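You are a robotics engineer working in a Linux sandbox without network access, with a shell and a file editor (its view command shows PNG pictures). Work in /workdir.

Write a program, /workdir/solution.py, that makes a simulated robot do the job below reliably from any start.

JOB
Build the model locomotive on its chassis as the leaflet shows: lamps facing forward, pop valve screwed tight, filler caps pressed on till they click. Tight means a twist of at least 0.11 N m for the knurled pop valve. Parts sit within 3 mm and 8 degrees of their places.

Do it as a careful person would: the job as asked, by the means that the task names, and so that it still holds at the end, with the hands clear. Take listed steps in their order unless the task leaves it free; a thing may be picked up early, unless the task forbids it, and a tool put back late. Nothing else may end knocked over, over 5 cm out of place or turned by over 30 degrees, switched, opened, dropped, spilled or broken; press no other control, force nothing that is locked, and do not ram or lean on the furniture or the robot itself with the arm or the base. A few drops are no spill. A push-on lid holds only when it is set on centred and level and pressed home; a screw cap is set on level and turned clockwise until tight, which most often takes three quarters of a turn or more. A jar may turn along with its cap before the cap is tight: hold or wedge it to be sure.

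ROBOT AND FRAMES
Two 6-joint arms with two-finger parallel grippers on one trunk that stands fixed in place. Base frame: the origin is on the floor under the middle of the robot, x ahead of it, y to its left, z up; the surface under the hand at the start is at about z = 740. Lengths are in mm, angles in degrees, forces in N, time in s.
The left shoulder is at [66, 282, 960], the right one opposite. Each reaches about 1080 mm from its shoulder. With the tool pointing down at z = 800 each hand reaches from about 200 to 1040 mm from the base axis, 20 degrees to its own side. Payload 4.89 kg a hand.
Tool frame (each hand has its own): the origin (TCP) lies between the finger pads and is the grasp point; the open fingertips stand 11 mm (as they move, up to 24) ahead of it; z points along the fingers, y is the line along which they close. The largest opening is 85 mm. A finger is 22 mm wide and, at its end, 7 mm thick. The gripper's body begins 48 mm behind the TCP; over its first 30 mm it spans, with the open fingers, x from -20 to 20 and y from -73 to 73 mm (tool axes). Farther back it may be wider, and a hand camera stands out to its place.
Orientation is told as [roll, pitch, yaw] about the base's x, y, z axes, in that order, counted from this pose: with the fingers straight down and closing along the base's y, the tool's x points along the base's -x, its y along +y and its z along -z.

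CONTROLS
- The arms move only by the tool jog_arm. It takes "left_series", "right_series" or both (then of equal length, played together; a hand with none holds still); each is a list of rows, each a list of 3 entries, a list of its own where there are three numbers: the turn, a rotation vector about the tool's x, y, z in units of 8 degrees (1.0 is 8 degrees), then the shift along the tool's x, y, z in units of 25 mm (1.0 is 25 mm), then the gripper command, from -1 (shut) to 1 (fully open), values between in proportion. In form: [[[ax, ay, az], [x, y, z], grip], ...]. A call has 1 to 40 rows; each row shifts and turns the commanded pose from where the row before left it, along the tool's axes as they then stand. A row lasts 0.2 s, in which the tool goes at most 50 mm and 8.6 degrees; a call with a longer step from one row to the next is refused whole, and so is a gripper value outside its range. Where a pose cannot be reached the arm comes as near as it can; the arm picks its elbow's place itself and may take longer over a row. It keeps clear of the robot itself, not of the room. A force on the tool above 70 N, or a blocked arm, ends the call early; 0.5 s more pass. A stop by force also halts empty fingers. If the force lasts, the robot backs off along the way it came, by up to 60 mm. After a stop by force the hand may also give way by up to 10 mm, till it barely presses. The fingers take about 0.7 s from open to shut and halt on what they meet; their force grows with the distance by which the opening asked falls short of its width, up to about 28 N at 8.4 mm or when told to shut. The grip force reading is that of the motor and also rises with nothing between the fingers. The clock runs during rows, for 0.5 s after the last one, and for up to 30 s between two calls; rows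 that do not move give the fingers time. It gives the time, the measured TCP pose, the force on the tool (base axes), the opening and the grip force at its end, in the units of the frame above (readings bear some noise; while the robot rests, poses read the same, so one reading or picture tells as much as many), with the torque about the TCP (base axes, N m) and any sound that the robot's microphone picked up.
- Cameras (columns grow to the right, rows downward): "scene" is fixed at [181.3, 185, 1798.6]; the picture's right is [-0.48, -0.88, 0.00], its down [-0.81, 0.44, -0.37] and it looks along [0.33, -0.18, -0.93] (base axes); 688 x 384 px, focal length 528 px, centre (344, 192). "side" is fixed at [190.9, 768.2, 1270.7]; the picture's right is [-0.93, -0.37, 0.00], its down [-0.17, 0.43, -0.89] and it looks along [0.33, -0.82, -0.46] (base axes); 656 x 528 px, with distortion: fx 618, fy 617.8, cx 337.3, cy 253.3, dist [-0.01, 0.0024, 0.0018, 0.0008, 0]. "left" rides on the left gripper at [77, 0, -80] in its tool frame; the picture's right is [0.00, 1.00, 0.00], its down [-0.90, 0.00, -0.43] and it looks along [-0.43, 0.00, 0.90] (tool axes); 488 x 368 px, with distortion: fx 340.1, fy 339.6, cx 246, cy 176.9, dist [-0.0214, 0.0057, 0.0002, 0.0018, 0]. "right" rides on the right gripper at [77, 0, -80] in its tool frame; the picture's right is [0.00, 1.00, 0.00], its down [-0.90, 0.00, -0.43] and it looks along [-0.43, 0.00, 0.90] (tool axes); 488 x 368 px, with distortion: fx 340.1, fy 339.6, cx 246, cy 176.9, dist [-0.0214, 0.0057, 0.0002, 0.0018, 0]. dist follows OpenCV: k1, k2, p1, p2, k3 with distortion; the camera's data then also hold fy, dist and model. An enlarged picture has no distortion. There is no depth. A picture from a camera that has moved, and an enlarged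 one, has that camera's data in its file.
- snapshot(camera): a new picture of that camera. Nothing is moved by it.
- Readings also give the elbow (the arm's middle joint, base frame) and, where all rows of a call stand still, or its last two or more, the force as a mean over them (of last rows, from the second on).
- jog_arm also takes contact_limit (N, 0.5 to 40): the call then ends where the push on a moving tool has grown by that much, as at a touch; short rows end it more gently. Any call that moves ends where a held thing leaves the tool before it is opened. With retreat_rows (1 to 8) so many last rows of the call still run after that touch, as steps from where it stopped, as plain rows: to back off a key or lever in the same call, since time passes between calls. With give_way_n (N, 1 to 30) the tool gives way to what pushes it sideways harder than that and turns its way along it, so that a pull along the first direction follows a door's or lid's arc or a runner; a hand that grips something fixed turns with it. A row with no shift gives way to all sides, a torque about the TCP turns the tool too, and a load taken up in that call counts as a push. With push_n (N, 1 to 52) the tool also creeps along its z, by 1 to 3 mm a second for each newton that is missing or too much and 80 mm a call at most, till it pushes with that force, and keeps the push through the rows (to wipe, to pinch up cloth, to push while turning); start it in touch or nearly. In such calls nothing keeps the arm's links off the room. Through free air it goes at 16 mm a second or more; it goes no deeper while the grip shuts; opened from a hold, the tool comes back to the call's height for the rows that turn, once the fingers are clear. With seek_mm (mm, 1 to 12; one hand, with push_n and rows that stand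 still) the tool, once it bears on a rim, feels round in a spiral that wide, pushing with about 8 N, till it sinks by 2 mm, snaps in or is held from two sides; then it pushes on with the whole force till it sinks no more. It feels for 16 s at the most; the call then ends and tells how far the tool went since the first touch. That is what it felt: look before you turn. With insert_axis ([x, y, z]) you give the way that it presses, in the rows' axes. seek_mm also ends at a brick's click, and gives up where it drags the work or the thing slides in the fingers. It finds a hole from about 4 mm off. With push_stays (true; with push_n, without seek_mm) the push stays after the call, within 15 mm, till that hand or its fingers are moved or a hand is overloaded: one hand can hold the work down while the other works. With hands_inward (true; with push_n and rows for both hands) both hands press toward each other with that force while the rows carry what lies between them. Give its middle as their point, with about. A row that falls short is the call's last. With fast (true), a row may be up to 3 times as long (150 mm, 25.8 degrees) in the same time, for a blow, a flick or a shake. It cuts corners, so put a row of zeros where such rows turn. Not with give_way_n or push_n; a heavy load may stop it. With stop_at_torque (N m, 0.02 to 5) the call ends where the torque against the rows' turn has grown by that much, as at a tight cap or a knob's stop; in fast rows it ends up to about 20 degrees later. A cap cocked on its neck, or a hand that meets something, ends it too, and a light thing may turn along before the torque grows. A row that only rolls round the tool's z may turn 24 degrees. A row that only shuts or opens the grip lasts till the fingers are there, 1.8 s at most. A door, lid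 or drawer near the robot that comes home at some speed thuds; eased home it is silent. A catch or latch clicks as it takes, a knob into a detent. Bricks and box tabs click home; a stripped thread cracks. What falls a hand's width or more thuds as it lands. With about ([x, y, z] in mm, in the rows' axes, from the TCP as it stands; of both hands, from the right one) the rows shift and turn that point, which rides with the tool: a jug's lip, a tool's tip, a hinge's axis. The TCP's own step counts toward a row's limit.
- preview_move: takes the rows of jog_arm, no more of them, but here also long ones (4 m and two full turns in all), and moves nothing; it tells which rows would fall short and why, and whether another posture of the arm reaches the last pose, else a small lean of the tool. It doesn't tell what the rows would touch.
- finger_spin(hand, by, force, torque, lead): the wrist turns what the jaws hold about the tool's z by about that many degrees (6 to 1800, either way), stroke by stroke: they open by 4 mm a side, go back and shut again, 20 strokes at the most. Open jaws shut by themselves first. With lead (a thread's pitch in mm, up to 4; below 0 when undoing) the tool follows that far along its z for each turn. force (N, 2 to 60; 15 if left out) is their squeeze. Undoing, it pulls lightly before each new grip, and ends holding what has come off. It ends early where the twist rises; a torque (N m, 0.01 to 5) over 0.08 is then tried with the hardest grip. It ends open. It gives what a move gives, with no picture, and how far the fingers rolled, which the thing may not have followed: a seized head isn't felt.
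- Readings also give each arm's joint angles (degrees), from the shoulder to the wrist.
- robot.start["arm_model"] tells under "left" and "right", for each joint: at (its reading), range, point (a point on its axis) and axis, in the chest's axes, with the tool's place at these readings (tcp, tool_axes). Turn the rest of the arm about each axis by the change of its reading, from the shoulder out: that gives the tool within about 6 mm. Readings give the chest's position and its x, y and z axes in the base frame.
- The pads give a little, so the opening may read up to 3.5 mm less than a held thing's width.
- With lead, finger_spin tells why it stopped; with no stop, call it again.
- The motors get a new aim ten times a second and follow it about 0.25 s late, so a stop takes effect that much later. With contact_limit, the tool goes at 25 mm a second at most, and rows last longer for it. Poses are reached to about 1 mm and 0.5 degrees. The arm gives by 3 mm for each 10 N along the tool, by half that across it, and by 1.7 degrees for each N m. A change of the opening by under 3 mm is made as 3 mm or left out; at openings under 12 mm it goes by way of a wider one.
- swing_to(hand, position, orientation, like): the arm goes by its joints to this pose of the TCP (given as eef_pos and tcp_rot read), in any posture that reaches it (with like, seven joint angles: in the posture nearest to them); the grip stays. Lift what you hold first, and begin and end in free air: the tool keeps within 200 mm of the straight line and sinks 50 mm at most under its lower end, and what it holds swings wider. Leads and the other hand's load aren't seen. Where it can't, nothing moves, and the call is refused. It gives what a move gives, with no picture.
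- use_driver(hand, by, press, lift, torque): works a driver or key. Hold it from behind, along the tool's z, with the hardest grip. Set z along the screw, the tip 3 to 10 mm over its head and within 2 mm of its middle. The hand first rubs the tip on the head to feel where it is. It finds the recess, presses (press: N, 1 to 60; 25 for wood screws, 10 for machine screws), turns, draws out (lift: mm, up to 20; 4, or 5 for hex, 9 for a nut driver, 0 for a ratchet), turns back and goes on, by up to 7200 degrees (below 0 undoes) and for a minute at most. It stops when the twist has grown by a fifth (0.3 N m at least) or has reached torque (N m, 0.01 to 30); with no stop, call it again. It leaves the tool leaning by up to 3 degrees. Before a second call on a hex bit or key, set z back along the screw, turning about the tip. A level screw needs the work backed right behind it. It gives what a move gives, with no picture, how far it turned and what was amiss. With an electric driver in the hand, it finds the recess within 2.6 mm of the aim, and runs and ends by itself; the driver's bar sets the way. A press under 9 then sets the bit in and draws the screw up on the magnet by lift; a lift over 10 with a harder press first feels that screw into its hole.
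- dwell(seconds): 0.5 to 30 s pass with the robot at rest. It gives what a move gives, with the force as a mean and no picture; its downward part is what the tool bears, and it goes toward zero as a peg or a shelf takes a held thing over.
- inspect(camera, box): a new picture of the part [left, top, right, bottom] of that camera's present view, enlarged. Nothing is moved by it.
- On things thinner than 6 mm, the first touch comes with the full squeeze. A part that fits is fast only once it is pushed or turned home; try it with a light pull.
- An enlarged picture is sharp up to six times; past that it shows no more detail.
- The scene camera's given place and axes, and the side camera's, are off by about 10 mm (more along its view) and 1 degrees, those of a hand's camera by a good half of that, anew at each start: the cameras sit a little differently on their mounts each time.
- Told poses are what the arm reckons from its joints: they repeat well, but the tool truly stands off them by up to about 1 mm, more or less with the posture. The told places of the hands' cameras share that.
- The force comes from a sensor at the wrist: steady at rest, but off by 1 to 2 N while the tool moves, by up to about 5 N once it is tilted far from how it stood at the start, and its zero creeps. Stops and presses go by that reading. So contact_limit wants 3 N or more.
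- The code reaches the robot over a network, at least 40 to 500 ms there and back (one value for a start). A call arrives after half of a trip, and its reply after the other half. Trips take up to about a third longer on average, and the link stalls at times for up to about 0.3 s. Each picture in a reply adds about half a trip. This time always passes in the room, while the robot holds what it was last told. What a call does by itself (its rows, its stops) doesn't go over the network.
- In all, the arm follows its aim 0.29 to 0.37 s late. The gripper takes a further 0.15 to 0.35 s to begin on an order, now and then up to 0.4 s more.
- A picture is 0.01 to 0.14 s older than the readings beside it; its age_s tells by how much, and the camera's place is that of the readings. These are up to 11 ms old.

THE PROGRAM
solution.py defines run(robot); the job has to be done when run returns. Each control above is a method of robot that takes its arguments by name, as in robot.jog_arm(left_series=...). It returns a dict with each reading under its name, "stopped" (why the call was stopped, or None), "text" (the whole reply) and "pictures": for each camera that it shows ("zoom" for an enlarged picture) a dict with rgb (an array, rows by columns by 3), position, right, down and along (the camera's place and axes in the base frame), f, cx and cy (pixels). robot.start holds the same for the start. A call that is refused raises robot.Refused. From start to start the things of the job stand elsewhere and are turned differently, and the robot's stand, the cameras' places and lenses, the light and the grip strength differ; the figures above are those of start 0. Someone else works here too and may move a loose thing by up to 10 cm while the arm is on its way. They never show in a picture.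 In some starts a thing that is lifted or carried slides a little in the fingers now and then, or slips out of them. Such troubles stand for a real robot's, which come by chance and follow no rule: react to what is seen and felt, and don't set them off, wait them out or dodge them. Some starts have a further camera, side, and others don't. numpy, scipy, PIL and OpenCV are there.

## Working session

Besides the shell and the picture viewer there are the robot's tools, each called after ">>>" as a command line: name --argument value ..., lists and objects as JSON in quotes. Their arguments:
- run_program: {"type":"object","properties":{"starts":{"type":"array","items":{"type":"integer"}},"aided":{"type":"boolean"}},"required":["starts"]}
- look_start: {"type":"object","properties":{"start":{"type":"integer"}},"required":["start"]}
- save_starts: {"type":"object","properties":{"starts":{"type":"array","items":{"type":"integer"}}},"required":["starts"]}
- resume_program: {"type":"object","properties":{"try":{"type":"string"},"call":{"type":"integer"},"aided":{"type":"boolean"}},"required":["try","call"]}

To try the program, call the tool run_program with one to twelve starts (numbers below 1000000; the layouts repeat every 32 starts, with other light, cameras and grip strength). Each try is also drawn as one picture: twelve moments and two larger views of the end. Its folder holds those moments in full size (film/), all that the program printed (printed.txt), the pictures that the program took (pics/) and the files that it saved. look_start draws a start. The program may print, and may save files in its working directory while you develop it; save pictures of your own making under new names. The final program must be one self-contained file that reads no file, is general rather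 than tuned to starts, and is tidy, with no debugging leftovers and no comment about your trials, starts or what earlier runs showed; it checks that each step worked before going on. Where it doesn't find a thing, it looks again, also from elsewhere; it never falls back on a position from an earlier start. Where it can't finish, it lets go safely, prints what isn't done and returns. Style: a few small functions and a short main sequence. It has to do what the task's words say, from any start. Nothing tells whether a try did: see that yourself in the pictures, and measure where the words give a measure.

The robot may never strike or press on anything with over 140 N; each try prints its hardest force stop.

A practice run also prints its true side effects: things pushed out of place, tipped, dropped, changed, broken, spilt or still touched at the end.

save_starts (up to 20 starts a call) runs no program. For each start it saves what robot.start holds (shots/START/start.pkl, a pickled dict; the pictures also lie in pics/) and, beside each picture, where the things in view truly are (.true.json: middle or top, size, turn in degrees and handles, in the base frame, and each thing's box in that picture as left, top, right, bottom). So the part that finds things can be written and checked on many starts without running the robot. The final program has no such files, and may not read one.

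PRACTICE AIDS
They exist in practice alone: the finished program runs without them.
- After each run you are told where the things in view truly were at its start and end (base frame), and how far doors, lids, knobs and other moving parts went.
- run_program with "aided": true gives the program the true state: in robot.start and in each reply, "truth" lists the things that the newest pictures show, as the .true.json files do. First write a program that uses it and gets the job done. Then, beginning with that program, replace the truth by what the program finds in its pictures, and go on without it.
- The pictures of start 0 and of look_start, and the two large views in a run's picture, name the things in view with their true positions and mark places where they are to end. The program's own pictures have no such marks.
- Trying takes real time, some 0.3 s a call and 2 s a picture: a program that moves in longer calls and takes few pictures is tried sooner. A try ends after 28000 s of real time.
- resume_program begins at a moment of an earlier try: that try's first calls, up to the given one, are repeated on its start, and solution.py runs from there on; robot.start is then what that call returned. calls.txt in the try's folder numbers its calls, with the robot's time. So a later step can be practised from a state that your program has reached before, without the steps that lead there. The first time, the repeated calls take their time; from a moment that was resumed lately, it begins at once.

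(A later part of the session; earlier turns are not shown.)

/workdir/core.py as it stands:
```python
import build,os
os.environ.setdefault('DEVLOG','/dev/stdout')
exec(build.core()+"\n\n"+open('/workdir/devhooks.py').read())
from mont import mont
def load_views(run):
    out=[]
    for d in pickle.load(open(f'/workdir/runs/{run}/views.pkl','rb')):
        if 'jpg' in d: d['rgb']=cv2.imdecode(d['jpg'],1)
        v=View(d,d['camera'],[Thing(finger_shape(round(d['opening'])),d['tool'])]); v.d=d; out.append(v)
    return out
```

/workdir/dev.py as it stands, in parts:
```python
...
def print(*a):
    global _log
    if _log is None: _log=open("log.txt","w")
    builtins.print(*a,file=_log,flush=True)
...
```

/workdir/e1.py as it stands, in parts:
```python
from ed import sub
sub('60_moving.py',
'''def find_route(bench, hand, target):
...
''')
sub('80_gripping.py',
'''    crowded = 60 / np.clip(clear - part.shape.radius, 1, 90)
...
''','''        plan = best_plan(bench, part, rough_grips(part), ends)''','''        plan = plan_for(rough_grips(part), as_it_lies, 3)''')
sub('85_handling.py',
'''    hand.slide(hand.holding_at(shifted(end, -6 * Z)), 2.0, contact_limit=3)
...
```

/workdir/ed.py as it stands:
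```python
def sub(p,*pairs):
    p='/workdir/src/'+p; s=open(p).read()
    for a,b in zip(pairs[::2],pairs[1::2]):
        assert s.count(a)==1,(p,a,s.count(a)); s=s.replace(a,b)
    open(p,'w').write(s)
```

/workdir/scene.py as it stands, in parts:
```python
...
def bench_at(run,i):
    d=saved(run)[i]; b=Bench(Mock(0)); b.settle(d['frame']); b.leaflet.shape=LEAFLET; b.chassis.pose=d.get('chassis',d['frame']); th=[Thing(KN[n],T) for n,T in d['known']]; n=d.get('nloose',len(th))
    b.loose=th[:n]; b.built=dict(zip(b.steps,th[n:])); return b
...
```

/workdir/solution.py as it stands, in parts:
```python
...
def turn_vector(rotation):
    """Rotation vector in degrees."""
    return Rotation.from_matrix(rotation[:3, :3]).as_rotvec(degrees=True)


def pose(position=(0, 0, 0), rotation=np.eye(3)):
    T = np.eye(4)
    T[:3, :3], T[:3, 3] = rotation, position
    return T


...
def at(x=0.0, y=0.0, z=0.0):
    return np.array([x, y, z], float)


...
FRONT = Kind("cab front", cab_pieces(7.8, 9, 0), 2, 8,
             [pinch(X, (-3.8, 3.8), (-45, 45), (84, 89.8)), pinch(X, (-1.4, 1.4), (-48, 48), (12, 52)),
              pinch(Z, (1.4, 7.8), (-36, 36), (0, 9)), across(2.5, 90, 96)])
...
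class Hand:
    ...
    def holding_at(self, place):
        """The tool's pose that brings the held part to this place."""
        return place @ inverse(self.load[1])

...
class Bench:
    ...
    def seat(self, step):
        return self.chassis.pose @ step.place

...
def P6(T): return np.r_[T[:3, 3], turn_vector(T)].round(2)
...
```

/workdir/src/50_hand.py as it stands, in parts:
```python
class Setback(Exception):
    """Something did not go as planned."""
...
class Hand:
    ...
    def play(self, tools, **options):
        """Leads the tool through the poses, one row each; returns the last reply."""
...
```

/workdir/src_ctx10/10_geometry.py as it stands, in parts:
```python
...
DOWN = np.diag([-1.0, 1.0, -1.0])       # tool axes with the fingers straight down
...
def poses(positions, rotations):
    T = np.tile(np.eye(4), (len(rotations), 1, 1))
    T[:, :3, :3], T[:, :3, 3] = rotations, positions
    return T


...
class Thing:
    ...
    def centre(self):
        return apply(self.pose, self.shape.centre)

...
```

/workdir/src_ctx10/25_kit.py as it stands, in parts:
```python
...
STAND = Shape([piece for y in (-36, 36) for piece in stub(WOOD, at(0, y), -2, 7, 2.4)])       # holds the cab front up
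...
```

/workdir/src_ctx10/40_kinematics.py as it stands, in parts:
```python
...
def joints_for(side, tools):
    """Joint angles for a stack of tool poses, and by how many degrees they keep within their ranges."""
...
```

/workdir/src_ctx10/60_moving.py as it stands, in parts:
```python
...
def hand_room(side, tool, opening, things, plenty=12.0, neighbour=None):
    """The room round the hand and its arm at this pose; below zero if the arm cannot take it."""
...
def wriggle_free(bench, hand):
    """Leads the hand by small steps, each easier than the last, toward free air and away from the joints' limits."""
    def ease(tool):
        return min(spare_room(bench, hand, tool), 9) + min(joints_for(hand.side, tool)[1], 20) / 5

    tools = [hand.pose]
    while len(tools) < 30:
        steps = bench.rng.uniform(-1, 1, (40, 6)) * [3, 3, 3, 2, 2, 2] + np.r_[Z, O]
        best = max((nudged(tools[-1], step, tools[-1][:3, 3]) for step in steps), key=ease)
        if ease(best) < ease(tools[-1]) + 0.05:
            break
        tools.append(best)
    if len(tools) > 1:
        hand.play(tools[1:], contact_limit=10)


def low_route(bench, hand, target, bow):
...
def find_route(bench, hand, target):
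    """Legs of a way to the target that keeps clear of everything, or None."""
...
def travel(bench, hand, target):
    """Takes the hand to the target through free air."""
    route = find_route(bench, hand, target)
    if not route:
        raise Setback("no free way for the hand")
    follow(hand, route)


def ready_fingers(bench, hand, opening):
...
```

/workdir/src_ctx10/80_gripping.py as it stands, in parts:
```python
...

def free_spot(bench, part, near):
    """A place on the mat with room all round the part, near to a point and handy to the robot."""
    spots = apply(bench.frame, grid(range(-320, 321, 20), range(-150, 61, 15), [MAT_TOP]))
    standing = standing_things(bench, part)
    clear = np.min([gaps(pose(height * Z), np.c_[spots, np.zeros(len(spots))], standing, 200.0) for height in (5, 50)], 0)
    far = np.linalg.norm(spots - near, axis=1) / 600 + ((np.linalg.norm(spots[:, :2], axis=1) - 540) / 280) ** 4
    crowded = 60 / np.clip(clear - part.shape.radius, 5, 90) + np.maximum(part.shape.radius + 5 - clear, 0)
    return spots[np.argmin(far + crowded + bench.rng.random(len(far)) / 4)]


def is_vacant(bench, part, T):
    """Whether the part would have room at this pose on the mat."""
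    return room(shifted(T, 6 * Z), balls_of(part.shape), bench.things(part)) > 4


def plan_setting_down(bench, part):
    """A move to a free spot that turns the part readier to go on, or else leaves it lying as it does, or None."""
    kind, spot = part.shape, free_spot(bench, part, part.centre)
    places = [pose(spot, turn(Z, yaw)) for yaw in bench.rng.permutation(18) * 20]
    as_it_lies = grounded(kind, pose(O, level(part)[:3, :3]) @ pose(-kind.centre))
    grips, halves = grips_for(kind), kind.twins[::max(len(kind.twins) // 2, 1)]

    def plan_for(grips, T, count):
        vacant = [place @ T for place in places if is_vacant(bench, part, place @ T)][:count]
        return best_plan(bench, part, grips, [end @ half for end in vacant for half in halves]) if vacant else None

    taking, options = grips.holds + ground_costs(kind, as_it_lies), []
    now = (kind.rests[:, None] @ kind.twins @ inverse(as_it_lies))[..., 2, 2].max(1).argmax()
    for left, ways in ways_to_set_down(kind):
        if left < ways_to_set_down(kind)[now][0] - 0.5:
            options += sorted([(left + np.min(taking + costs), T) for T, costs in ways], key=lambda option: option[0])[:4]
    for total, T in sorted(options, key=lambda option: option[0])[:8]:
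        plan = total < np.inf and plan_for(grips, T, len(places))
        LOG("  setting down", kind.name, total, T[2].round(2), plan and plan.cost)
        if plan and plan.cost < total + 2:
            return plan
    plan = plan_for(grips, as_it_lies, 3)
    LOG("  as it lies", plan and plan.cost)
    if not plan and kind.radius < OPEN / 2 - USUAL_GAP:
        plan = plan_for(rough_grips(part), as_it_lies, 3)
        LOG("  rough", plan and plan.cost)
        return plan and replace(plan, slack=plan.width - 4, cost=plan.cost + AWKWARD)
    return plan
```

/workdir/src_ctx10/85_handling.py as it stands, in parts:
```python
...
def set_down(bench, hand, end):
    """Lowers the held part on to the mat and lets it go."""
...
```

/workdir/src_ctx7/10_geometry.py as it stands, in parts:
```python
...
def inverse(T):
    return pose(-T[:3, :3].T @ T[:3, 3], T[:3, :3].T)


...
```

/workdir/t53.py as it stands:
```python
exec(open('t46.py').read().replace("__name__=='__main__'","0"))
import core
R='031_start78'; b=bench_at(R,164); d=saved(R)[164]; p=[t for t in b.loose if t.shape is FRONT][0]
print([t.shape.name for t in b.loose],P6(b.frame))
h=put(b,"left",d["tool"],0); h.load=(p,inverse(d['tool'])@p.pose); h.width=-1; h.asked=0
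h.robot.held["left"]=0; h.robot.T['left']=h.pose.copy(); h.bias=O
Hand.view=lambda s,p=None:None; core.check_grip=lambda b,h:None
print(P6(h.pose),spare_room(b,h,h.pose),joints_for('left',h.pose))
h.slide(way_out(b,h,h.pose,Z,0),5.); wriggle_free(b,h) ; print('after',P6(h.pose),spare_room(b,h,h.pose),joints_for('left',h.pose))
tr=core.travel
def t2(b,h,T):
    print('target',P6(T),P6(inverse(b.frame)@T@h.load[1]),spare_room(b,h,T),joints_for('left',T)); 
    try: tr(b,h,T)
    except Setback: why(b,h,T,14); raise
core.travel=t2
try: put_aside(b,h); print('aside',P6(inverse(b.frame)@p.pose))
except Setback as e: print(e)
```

```bash
cd /workdir; export OMP_NUM_THREADS=1 OPENBLAS_NUM_THREADS=1 DEVLOG=/tmp/x.log; python3 - <<'E'
s=open('t53.py').read()
s=s.replace("print(P6(h.pose),spare_room","""st=[s for s in b.steps if s.kind is FRONT][0]; print(P6(inverse(b.seat(st))@p.pose),FRONT.depth)
T=b.seat(st)@pose(at(1.74,2.52,6.31+FRONT.depth+4)); T=min((T@t for t in FRONT.twins),key=lambda T:np.linalg.norm(turn_vector(T@inverse(p.pose)))); h.pose=h.holding_at(T); p.pose=T; h.robot.T['left']=h.pose.copy()
import sys; b.rng=np.random.default_rng(int(sys.argv[1]))
print(P6(h.pose),spare_room""",1)
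open('t54.py','w').write(s)
E
for i in 1 2 3; do python3 t54.py $i | tail -n +2; done; grep -n "put_aside" -A14 runs/031_start78/solution.py | sed -n 1,16p
```

```text
[-0.1   0.11 69.81 -0.04 -0.08  0.33] 8
[ 483.99   25.56  954.55 -126.88 -127.23   -0.22] 0.8539738203069476 (array([ 29.65,  15.4 , 100.75, 115.88,  90.22, -60.19]), np.float64(55.252232383899695))
after [ 483.99   25.56 1008.55 -126.88 -127.23   -0.22] 12.0 (array([ 29.65,  12.61,  95.79, 108.13,  90.22, -60.19]), np.float64(57.60847114057521))
target [ 359.97  288.45  881.64    0.35 -179.67    0.19] [-320.   -120.    -54.      0.      0.     89.87] 12.0 (array([ -0.57, -14.1 , 143.35, 128.92,  89.88,  -0.34]), np.float64(12.653444978200866))
aside [-320.   -120.    -78.      0.     -0.     89.87]
[-0.1   0.11 69.81 -0.04 -0.08  0.33] 8
[ 483.99   25.56  954.55 -126.88 -127.23   -0.22] 0.8539738203069476 (array([ 29.65,  15.4 , 100.75, 115.88,  90.22, -60.19]), np.float64(55.252232383899695))
after [ 483.99   25.56 1008.55 -126.88 -127.23   -0.22] 12.0 (array([ 29.65,  12.61,  95.79, 108.13,  90.22, -60.19]), np.float64(57.60847114057521))
target [ 359.97  288.45  881.64    0.35 -179.67    0.19] [-320.   -120.    -54.      0.      0.     89.87] 12.0 (array([ -0.57, -14.1 , 143.35, 128.92,  89.88,  -0.34]), np.float64(12.653444978200866))
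aside [-320.   -120.    -78.      0.     -0.     89.87]
[-0.1   0.11 69.81 -0.04 -0.08  0.33] 8
[ 483.99   25.56  954.55 -126.88 -127.23   -0.22] 0.8539738203069476 (array([ 29.65,  15.4 , 100.75, 115.88,  90.22, -60.19]), np.float64(55.252232383899695))
after [ 483.99   25.56 1008.55 -126.88 -127.23   -0.22] 12.0 (array([ 29.65,  12.61,  95.79, 108.13,  90.22, -60.19]), np.float64(57.60847114057521))
target [ 344.97  288.42  881.64    0.35 -179.67    0.19] [-320.   -135.    -54.      0.      0.     89.87] 12.0 (array([ -0.59, -16.81, 145.05, 127.91,  89.88,  -0.36]), np.float64(10.949740720253061))
aside [-320.   -135.    -78.      0.     -0.     89.87]
1981:def put_aside(bench, hand):
1982-    """Sets the held part down on a free spot, turned as near as can be to the way it is held."""
1983-    part = hand.load[0]
1984-    spot, things = free_spot(bench, part, part.centre - 250 * Y * MIRROR[hand.side]), bench.things(part)
1985-    up = part.pose[2, :3]
1986-    rest = min((rest @ twin for rest in part.shape.rests for twin in part.shape.twins), key=lambda T: -T[2, :3] @ up)
1987-    hanging = pose(O, part.pose[:3, :3]) @ pose(-part.shape.centre)
1988-    ends = [pose(spot + lift * Z, turn(Z, yaw)) @ T for lift in (0, 5, 10, 20) for yaw in range(0, 360, 30)
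1989-            for T in (rest, shifted(hanging, -apply(hanging, part.shape.hull)[:, 2].min() * Z))]
1990-    set_down(bench, hand, max(ends, key=lambda T: 9 * is_vacant(bench, part, T)
1991-                              + min(hand_room(hand.side, hand.holding_at(T), hand.opening + 6, things), 1)))
1992-
1993-
1994-def tip_up(bench, bunker):
1995-    """Stands up the bunker that lies on its face, rolling it over its lower edge by its top stub; tells whether it did."""
--
```

```bash
cd /workdir; export OMP_NUM_THREADS=1 OPENBLAS_NUM_THREADS=1 DEVLOG=/tmp/x.log; python3 - <<'E'
s=open('t54.py').read()
s=s.replace("import sys;","b0=bench_at(R,146); f=[t for t in b0.loose if t.shape is FRONT][0]; print('stand',P6(inverse(b.frame)@f.pose)); b.fixed+=[Thing(STAND,f.pose)]\nimport sys;",1)
open('t54.py','w').write(s)
E
for i in 1 2 ; do python3 t54.py $i | tail -n +2 | cut -c1-200; done; grep -n "leaflet" src/72_finding.py
```

```text
[-0.1   0.11 69.81 -0.04 -0.08  0.33] 8
stand [-222.16  -46.46  -71.1     0.02    0.13   -0.07]
[ 483.99   25.56  954.55 -126.88 -127.23   -0.22] 0.8539738203069476 (array([ 29.65,  15.4 , 100.75, 115.88,  90.22, -60.19]), np.float64(55.252232383899695))
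after [ 483.99   25.56 1008.55 -126.88 -127.23   -0.22] 12.0 (array([ 29.65,  12.61,  95.79, 108.13,  90.22, -60.19]), np.float64(57.60847114057521))
target [ 541.12 -350.99  869.64   46.86 -173.5     0.32] [320.    60.   -66.     0.    -0.   119.87] -20.0 (array([49.46, 73.56, 11.87, 85.49, 89.66, 79.69]), np.float64(-2.131699638866124))
ends [np.float64(12.0), 2.0] (array([ 29.65,  12.61,  95.79, 108.13,  90.22, -60.19]), np.float64(57.60847114057521)) (array([49.46, 73.56, 11.87, 85.49, 89.66, 79.69]), np.float64(-2.131699638866124)
0 30 jump 5 margin -9.6 at 69/73 joint 2 room -20.0 at 69
1 30 jump 6 margin -9.6 at 70/74 joint 2 room -20.0 at 69
2 30 jump 5 margin -9.6 at 67/71 joint 2 room -20.0 at 66
3 30 jump 6 margin -9.6 at 78/82 joint 2 room -20.0 at 78
4 30 jump 4 margin -9.6 at 65/69 joint 2 room -20.0 at 63
5 1 jump 7 margin -2.1 at 47/48 joint 2 room -15.9 at 12
6 3 jump 9 margin -14.0 at 43/60 joint 2 room -20.0 at 42
7 3 jump 11 margin -14.0 at 44/63 joint 2 room -20.0 at 45
8 3 jump 10 margin -14.0 at 44/66 joint 2 room -20.0 at 45
9 3 jump 14 margin -14.0 at 45/71 joint 2 room -20.0 at 45
10 3 jump 10 margin -14.0 at 46/77 joint 2 room -20.0 at 45
11 3 jump 10 margin -14.0 at 46/86 joint 2 room -20.0 at 45
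12 3 jump 9 margin -14.0 at 45/97 joint 2 room -20.0 at 45
13 3 jump 9 margin -14.0 at 51/56 joint 2 room -20.0 at 51
14 3 jump 12 margin -14.0 at 52/62 joint 2 room -20.0 at 51
15 3 jump 8 margin -14.0 at 53/64 joint 2 room -20.0 at 54
16 3 jump 9 margin -14.0 at 54/78 joint 2 room -20.0 at 54
17 3 jump 12 margin -14.0 at 54/74 joint 2 room -20.0 at 54
18 3 jump 8 margin -14.0 at 50/98 joint 2 room -20.0 at 48
no free way for the hand
[-0.1   0.11 69.81 -0.04 -0.08  0.33] 8
stand [-222.16  -46.46  -71.1     0.02    0.13   -0.07]
[ 483.99   25.56  954.55 -126.88 -127.23   -0.22] 0.8539738203069476 (array([ 29.65,  15.4 , 100.75, 115.88,  90.22, -60.19]), np.float64(55.252232383899695))
after [ 483.99   25.56 1008.55 -126.88 -127.23   -0.22] 12.0 (array([ 29.65,  12.61,  95.79, 108.13,  90.22, -60.19]), np.float64(57.60847114057521))
target [ 541.12 -350.99  869.64   46.86 -173.5     0.32] [320.    60.   -66.     0.    -0.   119.87] -20.0 (array([49.46, 73.56, 11.87, 85.49, 89.66, 79.69]), np.float64(-2.131699638866124))
ends [np.float64(12.0), 2.0] (array([ 29.65,  12.61,  95.79, 108.13,  90.22, -60.19]), np.float64(57.60847114057521)) (array([49.46, 73.56, 11.87, 85.49, 89.66, 79.69]), np.float64(-2.131699638866124)
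0 30 jump 5 margin -9.6 at 69/73 joint 2 room -20.0 at 69
1 30 jump 6 margin -9.6 at 70/74 joint 2 room -20.0 at 69
2 30 jump 5 margin -9.6 at 67/71 joint 2 room -20.0 at 66
3 30 jump 6 margin -9.6 at 78/82 joint 2 room -20.0 at 78
4 30 jump 4 margin -9.6 at 65/69 joint 2 room -20.0 at 63
5 1 jump 7 margin -2.1 at 47/48 joint 2 room -15.9 at 12
6 3 jump 9 margin -14.0 at 43/60 joint 2 room -20.0 at 42
7 3 jump 11 margin -14.0 at 44/63 joint 2 room -20.0 at 45
8 3 jump 10 margin -14.0 at 44/66 joint 2 room -20.0 at 45
9 3 jump 14 margin -14.0 at 45/71 joint 2 room -20.0 at 45
10 3 jump 10 margin -14.0 at 46/77 joint 2 room -20.0 at 45
11 3 jump 10 margin -14.0 at 46/86 joint 2 room -20.0 at 45
12 3 jump 9 margin -14.0 at 45/97 joint 2 room -20.0 at 45
13 3 jump 9 margin -14.0 at 51/56 joint 2 room -20.0 at 51
14 3 jump 12 margin -14.0 at 52/62 joint 2 room -20.0 at 51
15 3 jump 8 margin -14.0 at 53/64 joint 2 room -20.0 at 54
16 3 jump 9 margin -14.0 at 54/78 joint 2 room -20.0 at 54
17 3 jump 12 margin -14.0 at 54/74 joint 2 room -20.0 at 54
18 3 jump 8 margin -14.0 at 50/98 joint 2 room -20.0 at 48
no free way for the hand
118:def place_leaflet(bench, evidence):
119:    """The leaflet stands where it best covers what does not look like the table's top."""
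131:    LOG("  leaflet", P6(inverse(bench.frame) @ T))
132:    bench.leaflet.shape, bench.leaflet.pose = LEAFLET, T
134:        e.add(bench.leaflet)
144:            evidence += [Evidence(view, bench.things(bench.leaflet, *bench.loose), hand.cast) for view in views]
145:    place_leaflet(bench, evidence)
```

```bash
cd /workdir; export OMP_NUM_THREADS=1 OPENBLAS_NUM_THREADS=1 DEVLOG=/tmp/x.log; grep -n "free_spot" src/*.py; grep -n "^def poses" -A8 src/10_geometry.py; python3 - <<'E'
from ed import sub
sub('80_gripping.py','''def free_spot(bench, part, near):
    """A place on the mat with room all round the part, near to a point and handy to the robot."""
''','''def ease_of_reach(hand, points):
    """By how many degrees the arm keeps within its ranges while its tool points down at each of the points."""
    tools = [poses(points + height * Z, [DOWN] * len(points)) for height in (20, 140)]
    return joints_for(hand.side, np.array(tools))[1].min(0)


def free_spot(bench, hand, part, near):
    """A place on the mat with room all round the part, near to a point and handy to the hand."""
''',
'''    return spots[np.argmin(far + crowded + bench.rng.random(len(far)) / 4)]''',
'''    stretched = np.maximum(8 - ease_of_reach(hand, spots), 0) / 2
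    return spots[np.argmin(far + crowded + stretched + bench.rng.random(len(far)) / 4)]''',
'''    kind, spot = part.shape, free_spot(bench, part, part.centre)
''','''    hand = max(bench.hands, key=lambda hand: ease_of_reach(hand, part.centre[None])[0])
    kind, spot = part.shape, free_spot(bench, hand, part, part.centre)
''')
sub('85_handling.py','free_spot(bench, part, part.centre - 250','free_spot(bench, hand, part, part.centre - 250',
'''    set_down(bench, hand, max(ends, key=lambda T: 9 * is_vacant(bench, part, T)
                              + min(hand_room(hand.side, hand.holding_at(T), hand.opening + 6, things), 1)))
''','''
    def merit(end):
        tool = hand.holding_at(end)
        return (9 * is_vacant(bench, part, end) + min(hand_room(hand.side, tool, hand.opening + 6, things), 1)
                + 0.5 * (joints_for(hand.side, tool)[1] > 6))

    set_down(bench, hand, max(ends, key=merit))
''')
sub('60_moving.py','''    route = find_route(bench, hand, target)
    if not route:
        raise Setback("no free way for the hand")
''','''    route = find_route(bench, hand, target)
    if not route and wriggle_free(bench, hand):
        route = find_route(bench, hand, target)
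    if not route:
        raise Setback("no free way for the hand")
''',
'''    """Leads the hand by small steps, each easier than the last, toward free air and away from the joints' limits."""
''','''    """Leads the hand by small steps toward free air and away from the joints' limits; tells whether it moved."""
''',
'''        hand.play(tools[1:], contact_limit=10)
''','''        hand.play(tools[1:], contact_limit=10)
    return len(tools) > 1
''')
E
python3 build.py dev; for i in 1 2 3; do python3 t54.py $i | tail -n +5 | cut -c1-200; done
```

```text
src/80_gripping.py:230:def free_spot(bench, part, near):
src/80_gripping.py:247:    kind, spot = part.shape, free_spot(bench, part, part.centre)
src/85_handling.py:114:    spot, things = free_spot(bench, part, part.centre - 250 * Y * MIRROR[hand.side]), bench.things(part)
27:def poses(positions, rotations):
28-    T = np.tile(np.eye(4), (len(rotations), 1, 1))
29-    T[:, :3, :3], T[:, :3, 3] = rotations, positions
30-    return T
31-
32-
33-def apply(T, points):
34-    return np.asarray(points, float) @ T[:3, :3].T + T[:3, 3]
35-
2414 lines
after [ 483.99   25.56 1008.55 -126.88 -127.23   -0.22] 12.0 (array([ 29.65,  12.61,  95.79, 108.13,  90.22, -60.19]), np.float64(57.60847114057521))
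target [ 330.55   28.38  881.64    0.35 -179.67    0.19] [ -60.   -150.    -54.      0.      0.     89.87] 12.0 (array([ 38.85,   8.23, 122.68, 130.73,  89.7 ,  39.08]), np.float64(33.32356592903402))
aside [ -60.   -150.    -78.      0.     -0.     89.87]
after [ 483.99   25.56 1008.55 -126.88 -127.23   -0.22] 12.0 (array([ 29.65,  12.61,  95.79, 108.13,  90.22, -60.19]), np.float64(57.60847114057521))
target [ 330.55   28.38  881.64    0.35 -179.67    0.19] [ -60.   -150.    -54.      0.      0.     89.87] 12.0 (array([ 38.85,   8.23, 122.68, 130.73,  89.7 ,  39.08]), np.float64(33.32356592903402))
aside [ -60.   -150.    -78.      0.     -0.     89.87]
after [ 483.99   25.56 1008.55 -126.88 -127.23   -0.22] 12.0 (array([ 29.65,  12.61,  95.79, 108.13,  90.22, -60.19]), np.float64(57.60847114057521))
target [ 330.55   28.38  881.64    0.35 -179.67    0.19] [ -60.   -150.    -54.      0.      0.     89.87] 12.0 (array([ 38.85,   8.23, 122.68, 130.73,  89.7 ,  39.08]), np.float64(33.32356592903402))
aside [ -60.   -150.    -78.      0.     -0.     89.87]
```

```bash
cd /workdir; cat build.py; cat src/10_geometry.py src/20_things.py
```

```text
"""python3 build.py [extra dev files...] : joins src/*.py into solution.py; with extras it is a dev build that logs"""
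import sys,glob,re
def core(): return "\n\n".join(open(f).read() for f in sorted(glob.glob('/workdir/src/*.py')))
if __name__=='__main__':
    s=core()
    if len(sys.argv)>1:
        s+="\n\n"+open('/workdir/devhooks.py').read()+"".join("\n\n"+open(f).read() for f in sys.argv[1:] if f!='dev')
    else:
        s=re.sub(r'^ *LOG\(.*\n','',s,flags=re.M)
        assert 'LOG' not in s
    compile(s,'solution.py','exec')
    open('/workdir/solution.py','w').write(s); print(len(s.splitlines()),'lines')
# ---------------------------------------------------------------- poses

X, Y, Z = np.eye(3)
DOWN = np.diag([-1.0, 1.0, -1.0])       # tool axes with the fingers straight down


def unit(v):
    v = np.asarray(v, float)
    return v / np.maximum(np.linalg.norm(v, axis=-1, keepdims=True), 1e-12)


def turn(axis, degrees):
    return cv2.Rodrigues(unit(axis) * np.radians(degrees))[0]


def turn_vector(rotation):
    """Rotation vector in degrees."""
    return Rotation.from_matrix(rotation[:3, :3]).as_rotvec(degrees=True)


def pose(position=(0, 0, 0), rotation=np.eye(3)):
    T = np.eye(4)
    T[:3, :3], T[:3, 3] = rotation, position
    return T


def poses(positions, rotations):
    T = np.tile(np.eye(4), (len(rotations), 1, 1))
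    T[:, :3, :3], T[:, :3, 3] = rotations, positions
    return T


def apply(T, points):
    return np.asarray(points, float) @ T[:3, :3].T + T[:3, 3]


def shifted(T, offset):
    return pose(T[:3, 3] + offset, T[:3, :3])


def advanced(T, way):
    """T moved along its own z."""
    return shifted(T, way * T[:3, 2])


def nudged(T, step, pivot):
    """T shifted by step[:3] (mm) and turned by step[3:] (degrees) about a point."""
    R = cv2.Rodrigues(np.radians(step[3:6]))[0]
    return pose(pivot + step[:3] - R @ pivot, R) @ T


def angle_between(a, b):
    return np.degrees(np.arccos(np.clip(np.sum(unit(a) * unit(b), -1), -1, 1)))


def aligning(a, b):
    """The least rotation that takes direction a to direction b."""
    axis = np.cross(a, b)
    if np.linalg.norm(axis) < 1e-9:
        axis = np.cross(a, X if abs(unit(a)[0]) < 0.9 else Y)
    return turn(axis, angle_between(a, b))


def spaced(low, high, step, least=1):
    """Middles of equal intervals of about the given length."""
    count = max(least, int(abs(high - low) / step + 0.37))
    return low + (np.arange(count) + 0.5) * (high - low) / count


def grid(*values):
    return np.stack(np.meshgrid(*values, indexing="ij"), -1).reshape(-1, len(values))


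# ---------------------------------------------------------------- shapes

@dataclass
class Piece:
    """A convex solid, or a mere marking if it has no planes."""
    edges: np.ndarray                   # point, tangent
    planes: np.ndarray = None           # normal, offset
    skin: np.ndarray = None             # point, normal
    colour: int = 0
    cone: np.ndarray = None             # both ends of the axis, both radii


def line(a, b, step=2.0):
    a, b = np.array(a, float), np.array(b, float)
    points = a + np.outer(spaced(0, 1, step / np.linalg.norm(b - a), 2), b - a)
    return np.hstack([points, np.tile(unit(b - a), (len(points), 1))])


def spokes(axis, count):
    angles = (np.arange(count) + 0.5) * 2 * np.pi / count
    u = np.roll(axis, 1)
    return np.outer(np.cos(angles), u) + np.outer(np.sin(angles), np.cross(axis, u))


def ring(centre, axis, radius):
    out = spokes(axis, max(10, int(radius * 3.1)))
    return [Piece(np.hstack([centre + radius * out, np.cross(axis, out)]))]


def box(colour, *spans):
    low, high = np.array(spans, float).T
    edges, skin = [], [np.c_[grid(*spans), unit(grid(*[(-1, 1)] * 3))]]
    step = max(2.5, (high - low).max() / 60)
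    for k in range(3):
        for a in grid(*[spans[i] if i != k else [low[k]] for i in range(3)]):
            edges.append(line(a, a + (high - low) * np.eye(3)[k]))
        for side, sign in ((low, -1), (high, 1)):
            face = grid(*[spaced(*spans[i], step) if i != k else [side[k]] for i in range(3)])
            skin.append(np.hstack([face, np.tile(sign * np.eye(3)[k], (len(face), 1))]))
    planes = np.vstack([np.c_[np.eye(3), high], np.c_[-np.eye(3), -low]])
    return [Piece(np.vstack(edges), planes, np.vstack(skin), colour)]


def turned(colour, origin, axis, *profile, smooth=False):
    """A solid of revolution; the profile lists (way along the axis, radius)."""
    pieces = []
    for (s0, r0), (s1, r1) in zip(profile, profile[1:]):
        if s0 == s1:
            continue
        a, b = origin + s0 * axis, origin + s1 * axis
        slope = (r0 - r1) / (s1 - s0)
        out = spokes(axis, 16)
        normals = unit(out + slope * axis)
        planes = np.vstack([np.c_[normals, np.sum(normals * (a + 0.98 * r0 * out), 1)],
                            np.r_[axis, axis @ b], np.r_[-axis, -axis @ a]])
        skin = []
        for t in spaced(0, 1, 2.5 / np.hypot(s1 - s0, r1 - r0)):
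            r = r0 + t * (r1 - r0)
            out = spokes(axis, max(6, int(r * 2.51)))
            skin.append(np.c_[a + t * (b - a) + r * out, unit(out + slope * axis)])
        for end, radius, sign in ((a, r0, -1), (b, r1, 1)):
            for r in spaced(0, radius, 2.5):
                out = spokes(axis, max(3, int(r * 2.51)))
                skin.append(np.c_[end + r * out, np.tile(sign * axis, (len(out), 1))])
        rims = [ring(a, axis, r0)[0].edges, ring(b, axis, r1)[0].edges]
        edges = np.zeros((0, 6)) if smooth else np.vstack(rims)
        pieces.append(Piece(edges, planes, np.vstack(skin), colour, np.r_[a, b, r0, r1]))
    return pieces


class Shape:
    """A rigid thing put together from pieces, in its own frame."""

    def __init__(self, pieces):
        solids = [p for p in pieces if p.planes is not None]
        self.planes = np.vstack([p.planes for p in solids])
        self.first_plane = np.cumsum([0] + [len(p.planes) for p in solids])[:-1]
        self.colours = np.array([p.colour for p in solids])
        self.cones = [p.cone for p in solids if p.cone is not None]
        edges = np.vstack([p.edges for p in pieces])
        edges = edges[np.sort(np.unique(edges.round(5), axis=0, return_index=True)[1])]
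        self.edges = edges[self.distance(edges[:, :3]) > -0.1]
        skin = np.vstack([np.c_[p.skin, np.full(len(p.skin), p.colour)] for p in solids])
        self.skin = skin[self.distance(skin[:, :3] + 0.3 * skin[:, 3:6]) > 0]
        self.cloud = np.vstack([self.skin[:, :3], self.edges[:, :3]])
        self.centre, self.half = (self.cloud.min(0) + self.cloud.max(0)) / 2, np.ptp(self.cloud, axis=0) / 2
        self.radius = np.linalg.norm(self.cloud - self.centre, axis=1).max()
        self.hull = self.cloud[ConvexHull(self.cloud).vertices]

    def distance(self, points):
        """Distance from the surface, never too large; negative inside."""
        return np.min([(planes[:, :3] @ points.T - planes[:, 3:]).max(0)
                       for planes in np.split(self.planes, self.first_plane[1:])], axis=0)

    def depths(self, eye, rays):
        """How far each ray runs from the eye before it enters each of the solids."""
        rate = rays @ self.planes[:, :3].T
        rate[np.abs(rate) < 1e-9] = 1e-9
        reach = (self.planes[:, 3] - 0.03 - self.planes[:, :3] @ eye) / rate
        enter = np.maximum.reduceat(np.where(rate < 0, reach, 0), self.first_plane, axis=1)
        leave = np.minimum.reduceat(np.where(rate > 0, reach, 1e9), self.first_plane, axis=1)
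        return np.where(enter < leave, enter, np.inf)

    def outline(self, eye):
        """Points and tangents of all edges, the rounded contours among them, as seen from the eye."""
        found = [self.edges]
        for cone in self.cones:
            a, b, (r0, r1) = cone[:3], cone[3:6], cone[6:]
            length = np.linalg.norm(b - a)
            axis = (b - a) / length
            along = (eye - a) @ axis
            across = eye - a - along * axis
            cos = (r0 + (r1 - r0) * along / length) / max(np.linalg.norm(across), 1e-6)
            if abs(cos) < 1:
                u = unit(across)
                for sign in (-1, 1):
                    out = cos * u + sign * np.sqrt(1 - cos ** 2) * np.cross(axis, u)
                    found.append(line(a + r0 * out, b + r1 * out, 1.5))
        return np.vstack(found)


@dataclass(eq=False)
class Thing:
    shape: Shape
    pose: np.ndarray

    @property
    def centre(self):
        return apply(self.pose, self.shape.centre)

    def distance(self, points):
        return self.shape.distance(apply(inverse(self.pose), points))

    def hits(self, eye, rays):
        """The depth at which each ray meets the thing, and the colour there."""
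        depths, colours = np.full(len(rays), np.inf), np.zeros(len(rays), int)
        offset = self.centre - eye
        near = np.flatnonzero(offset @ offset - np.maximum(rays @ offset, 0) ** 2 < self.shape.radius ** 2)
        for first in range(0, len(near), 800):
            batch = near[first:first + 800]
            each = self.shape.depths(apply(inverse(self.pose), eye), rays[batch] @ self.pose[:3, :3])
            depths[batch], colours[batch] = each.min(1), self.shape.colours[each.argmin(1)]
        return depths, colours
# ---------------------------------------------------------------- the kit
# The locomotive's frame: origin on the deck between the side tanks, x forward, z up.

GREEN, RED, BRASS, COPPER, WHITE, BLACK, SLATE, STEEL, WOOD, MAT, MOTLEY = range(11)
O = np.zeros(3)
MAT_TOP, TABLE_TOP = -72.0, -81.0
MAT_SPANS = (-358, 358), (-191, 98)
TABLE_SPANS = (-548, 548), (-229, 314)


def at(x=0.0, y=0.0, z=0.0):
    return np.array([x, y, z], float)


def stub(colour, origin, foot, top, radius):
    return turned(colour, origin, Z, (foot, radius), (top - 1, radius), (top, radius - 1))


def chassis_pieces():
    pegs = [(91, 0), (71, 0), (42, 0), (-32, 0), (-83, 0)]
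    pegs += [(x, side * y) for side in (-1, 1) for x, y in ((32, 39), (-32, 39), (-60, 36), (-111, 26))]
    pieces = box(BLACK, (-123.9, 102.1), (-52.9, 52.9), (-3.5, 0)) + box(RED, (102.1, 121.9), (-52.9, 52.9), (-25.7, 0))
    for x, y in pegs:
        pieces += turned(STEEL, at(x, y), Z, (0, 2.4), (7, 2.4), (8, 1.9), smooth=True) + ring(at(x, y, 8), Z, 1.9)
    for side in (-1, 1):
        pieces += box(STEEL, (108.3, 113.7), (side * 41 - 2.7, side * 41 + 2.7), (0, 8.8))
        pieces += ring(at(122, side * 32, -13.6), X, 4.1)
    return pieces


def tank_pieces():
    return box(GREEN, (-47.8, 47.8), (-11.8, 11.8), (0, 29.8)) + stub(BRASS, O, 29.8, 36, 4.5)


def boiler_pieces():
    ends = [-54.8, -51.5, -48.5, -6.5, -3.5, 48.5, 51.5, 54.8]
    pieces = box(BLACK, (-47.8, 47.8), (-12.4, 12.4), (0, 11.5))
    for k, (a, b) in enumerate(zip(ends, ends[1:])):
        pieces += turned(BRASS if k % 2 else GREEN, at(z=34), X, (a, 23.9), (b, 23.9))
    return (pieces + turned(GREEN, at(22), Z, (50, 13.8), (58.8, 13.8)) + stub(COPPER, at(22), 58.8, 72, 6.9)
            + turned(BRASS, at(-27), Z, (52, 8.8), (58.9, 8.8)) + stub(BRASS, at(-27), 58.9, 68, 4))


def smokebox_pieces():
    return (turned(BLACK, at(z=34), X, (-19.8, 27), (-2, 27), (19.8, 27)) + ring(at(20, 0, 34), X, 10)
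            + box(BLACK, (-17.9, 17.9), (-14.8, 14.8), (0, 8.8))
            + turned(BLACK, O, Z, (54, 11.7), (61.7, 11.7)) + stub(COPPER, O, 61.7, 74, 5.4))


def chimney_pieces():
    return (turned(BLACK, O, Z, (0, 12), (4.5, 9.1), (36, 8.5)) + turned(BLACK, O, Z, (45, 5.9), (46.1, 5.9))
            + turned(COPPER, O, Z, (36, 8.5), (41, 11.5), (46, 9.5)))


def dome_pieces():
    crown = [(17 + 14 * np.sin(a), 14 * np.cos(a)) for a in np.radians([0, 15, 30, 45, 60, 75, 88])]
    return turned(BRASS, O, Z, (0, 14), (14, 14)) + turned(BRASS, O, Z, (14, 14), *crown, smooth=True)


def valve_pieces():
    return (turned(BRASS, O, Z, (0, 9.9), (10.7, 9.9)) + ring(O, Z, 4.2) + ring(at(z=27.8), Z, 7.1)
            + turned(BRASS, O, Z, (10.7, 6.1), (14.6, 4.3), (22.2, 4.5), (27.8, 7.1), smooth=True))


def door_pieces():
    return (turned(BRASS, O, Z, (-20, 8.5), (-19, 9.5), (0, 9.5)) + turned(SLATE, O, Z, (0, 23.9), (4.1, 23.9))
            + turned(SLATE, O, Z, (4.1, 23.9), (7.2, 15), (8.6, 6.5), smooth=True)
            + turned(STEEL, O, Z, (8.6, 6.5), (18.7, 6.5)))


def gas_pieces():
    return turned(RED, O, Z, (0, 11), (9, 11), (36, 11), (39, 9)) + turned(BRASS, O, Z, (39, 3.5), (45, 3.5))


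def cab_pieces(depth, height, middle):
    pieces = (box(GREEN, (-depth, depth), (-48.9, 48.9), (0, height))
              + box(GREEN, (middle - 1.4, middle + 1.4), (-48.9, 48.9), (height, 84))
              + box(GREEN, (middle - 3.8, middle + 3.8), (-48.9, 48.9), (84, 89.8)) + stub(STEEL, at(middle), 89.8, 97, 2.5))
    for face, y, radius in grid([-1.5, 1.5], [-30.3, 30.3], [9.2, 11.1]):
        pieces += ring(at(middle + face, y, 66), X, radius)
    return pieces


def roof_pieces():
    pieces = box(SLATE, (-33.8, 33.8), (-52.2, 52.2), (0, 3.6)) + box(SLATE, (-10.8, 10.8), (-14.8, 14.8), (3.6, 15.9))
    for side in (-1, 1):
        pieces += ring(at(22 * side, 0, 3.7), Z, 3.7)
    return pieces


def buffer_pieces():
    return (turned(STEEL, O, Z, (-17.1, 3), (-16.1, 3.9), (0, 3.9)) + turned(RED, O, Z, (0, 6.9), (14, 6.9))
            + turned(STEEL, O, Z, (14, 10.9), (16.6, 10.9)))


def lamp_pieces():
    return (box(WHITE, (-7.9, 7.9), (-7.9, 7.9), (0, 19.9)) + turned(WHITE, O, Z, (19.9, 3.8), (24, 3.8))
            + turned(BRASS, at(z=11), X, (7.9, 5.9), (9.4, 5.9), (10.1, 5.1)))


def cap_pieces():
    return turned(BRASS, O, Z, (0, 8), (6, 8), (10.5, 8), (13, 5.1)) + ring(O, Z, 4.8)


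def surroundings():
    """What stands fixed round the chassis, in the locomotive's frame."""
    blocks = [(WOOD, (205.5, 227.5), (-66.5, -34.5), (MAT_TOP, -28)), (WOOD, (173, 193), (-177.5, -97.5), (MAT_TOP, -40)),
              (WOOD, (281.5, 333.5), (-141, -134), (MAT_TOP, -64)), (WOOD, (281.5, 333.5), (-87, -80), (MAT_TOP, -64)),
              (MOTLEY, (-141, 141), (-57, 57), (MAT_TOP, -58)), (MOTLEY, (-124, 102), (-52, 52), (-58, -3.5)),
              (MOTLEY, (-141, -124), (-53, 53), (-25, -0.5)), (MAT, *MAT_SPANS, (TABLE_TOP, MAT_TOP)),
              (WOOD, *TABLE_SPANS, (-120, TABLE_TOP)), (MOTLEY, (-1200, 1200), (316, 400), (-120, 900))]
    return [Thing(Shape(box(*block)), pose()) for block in blocks]
```

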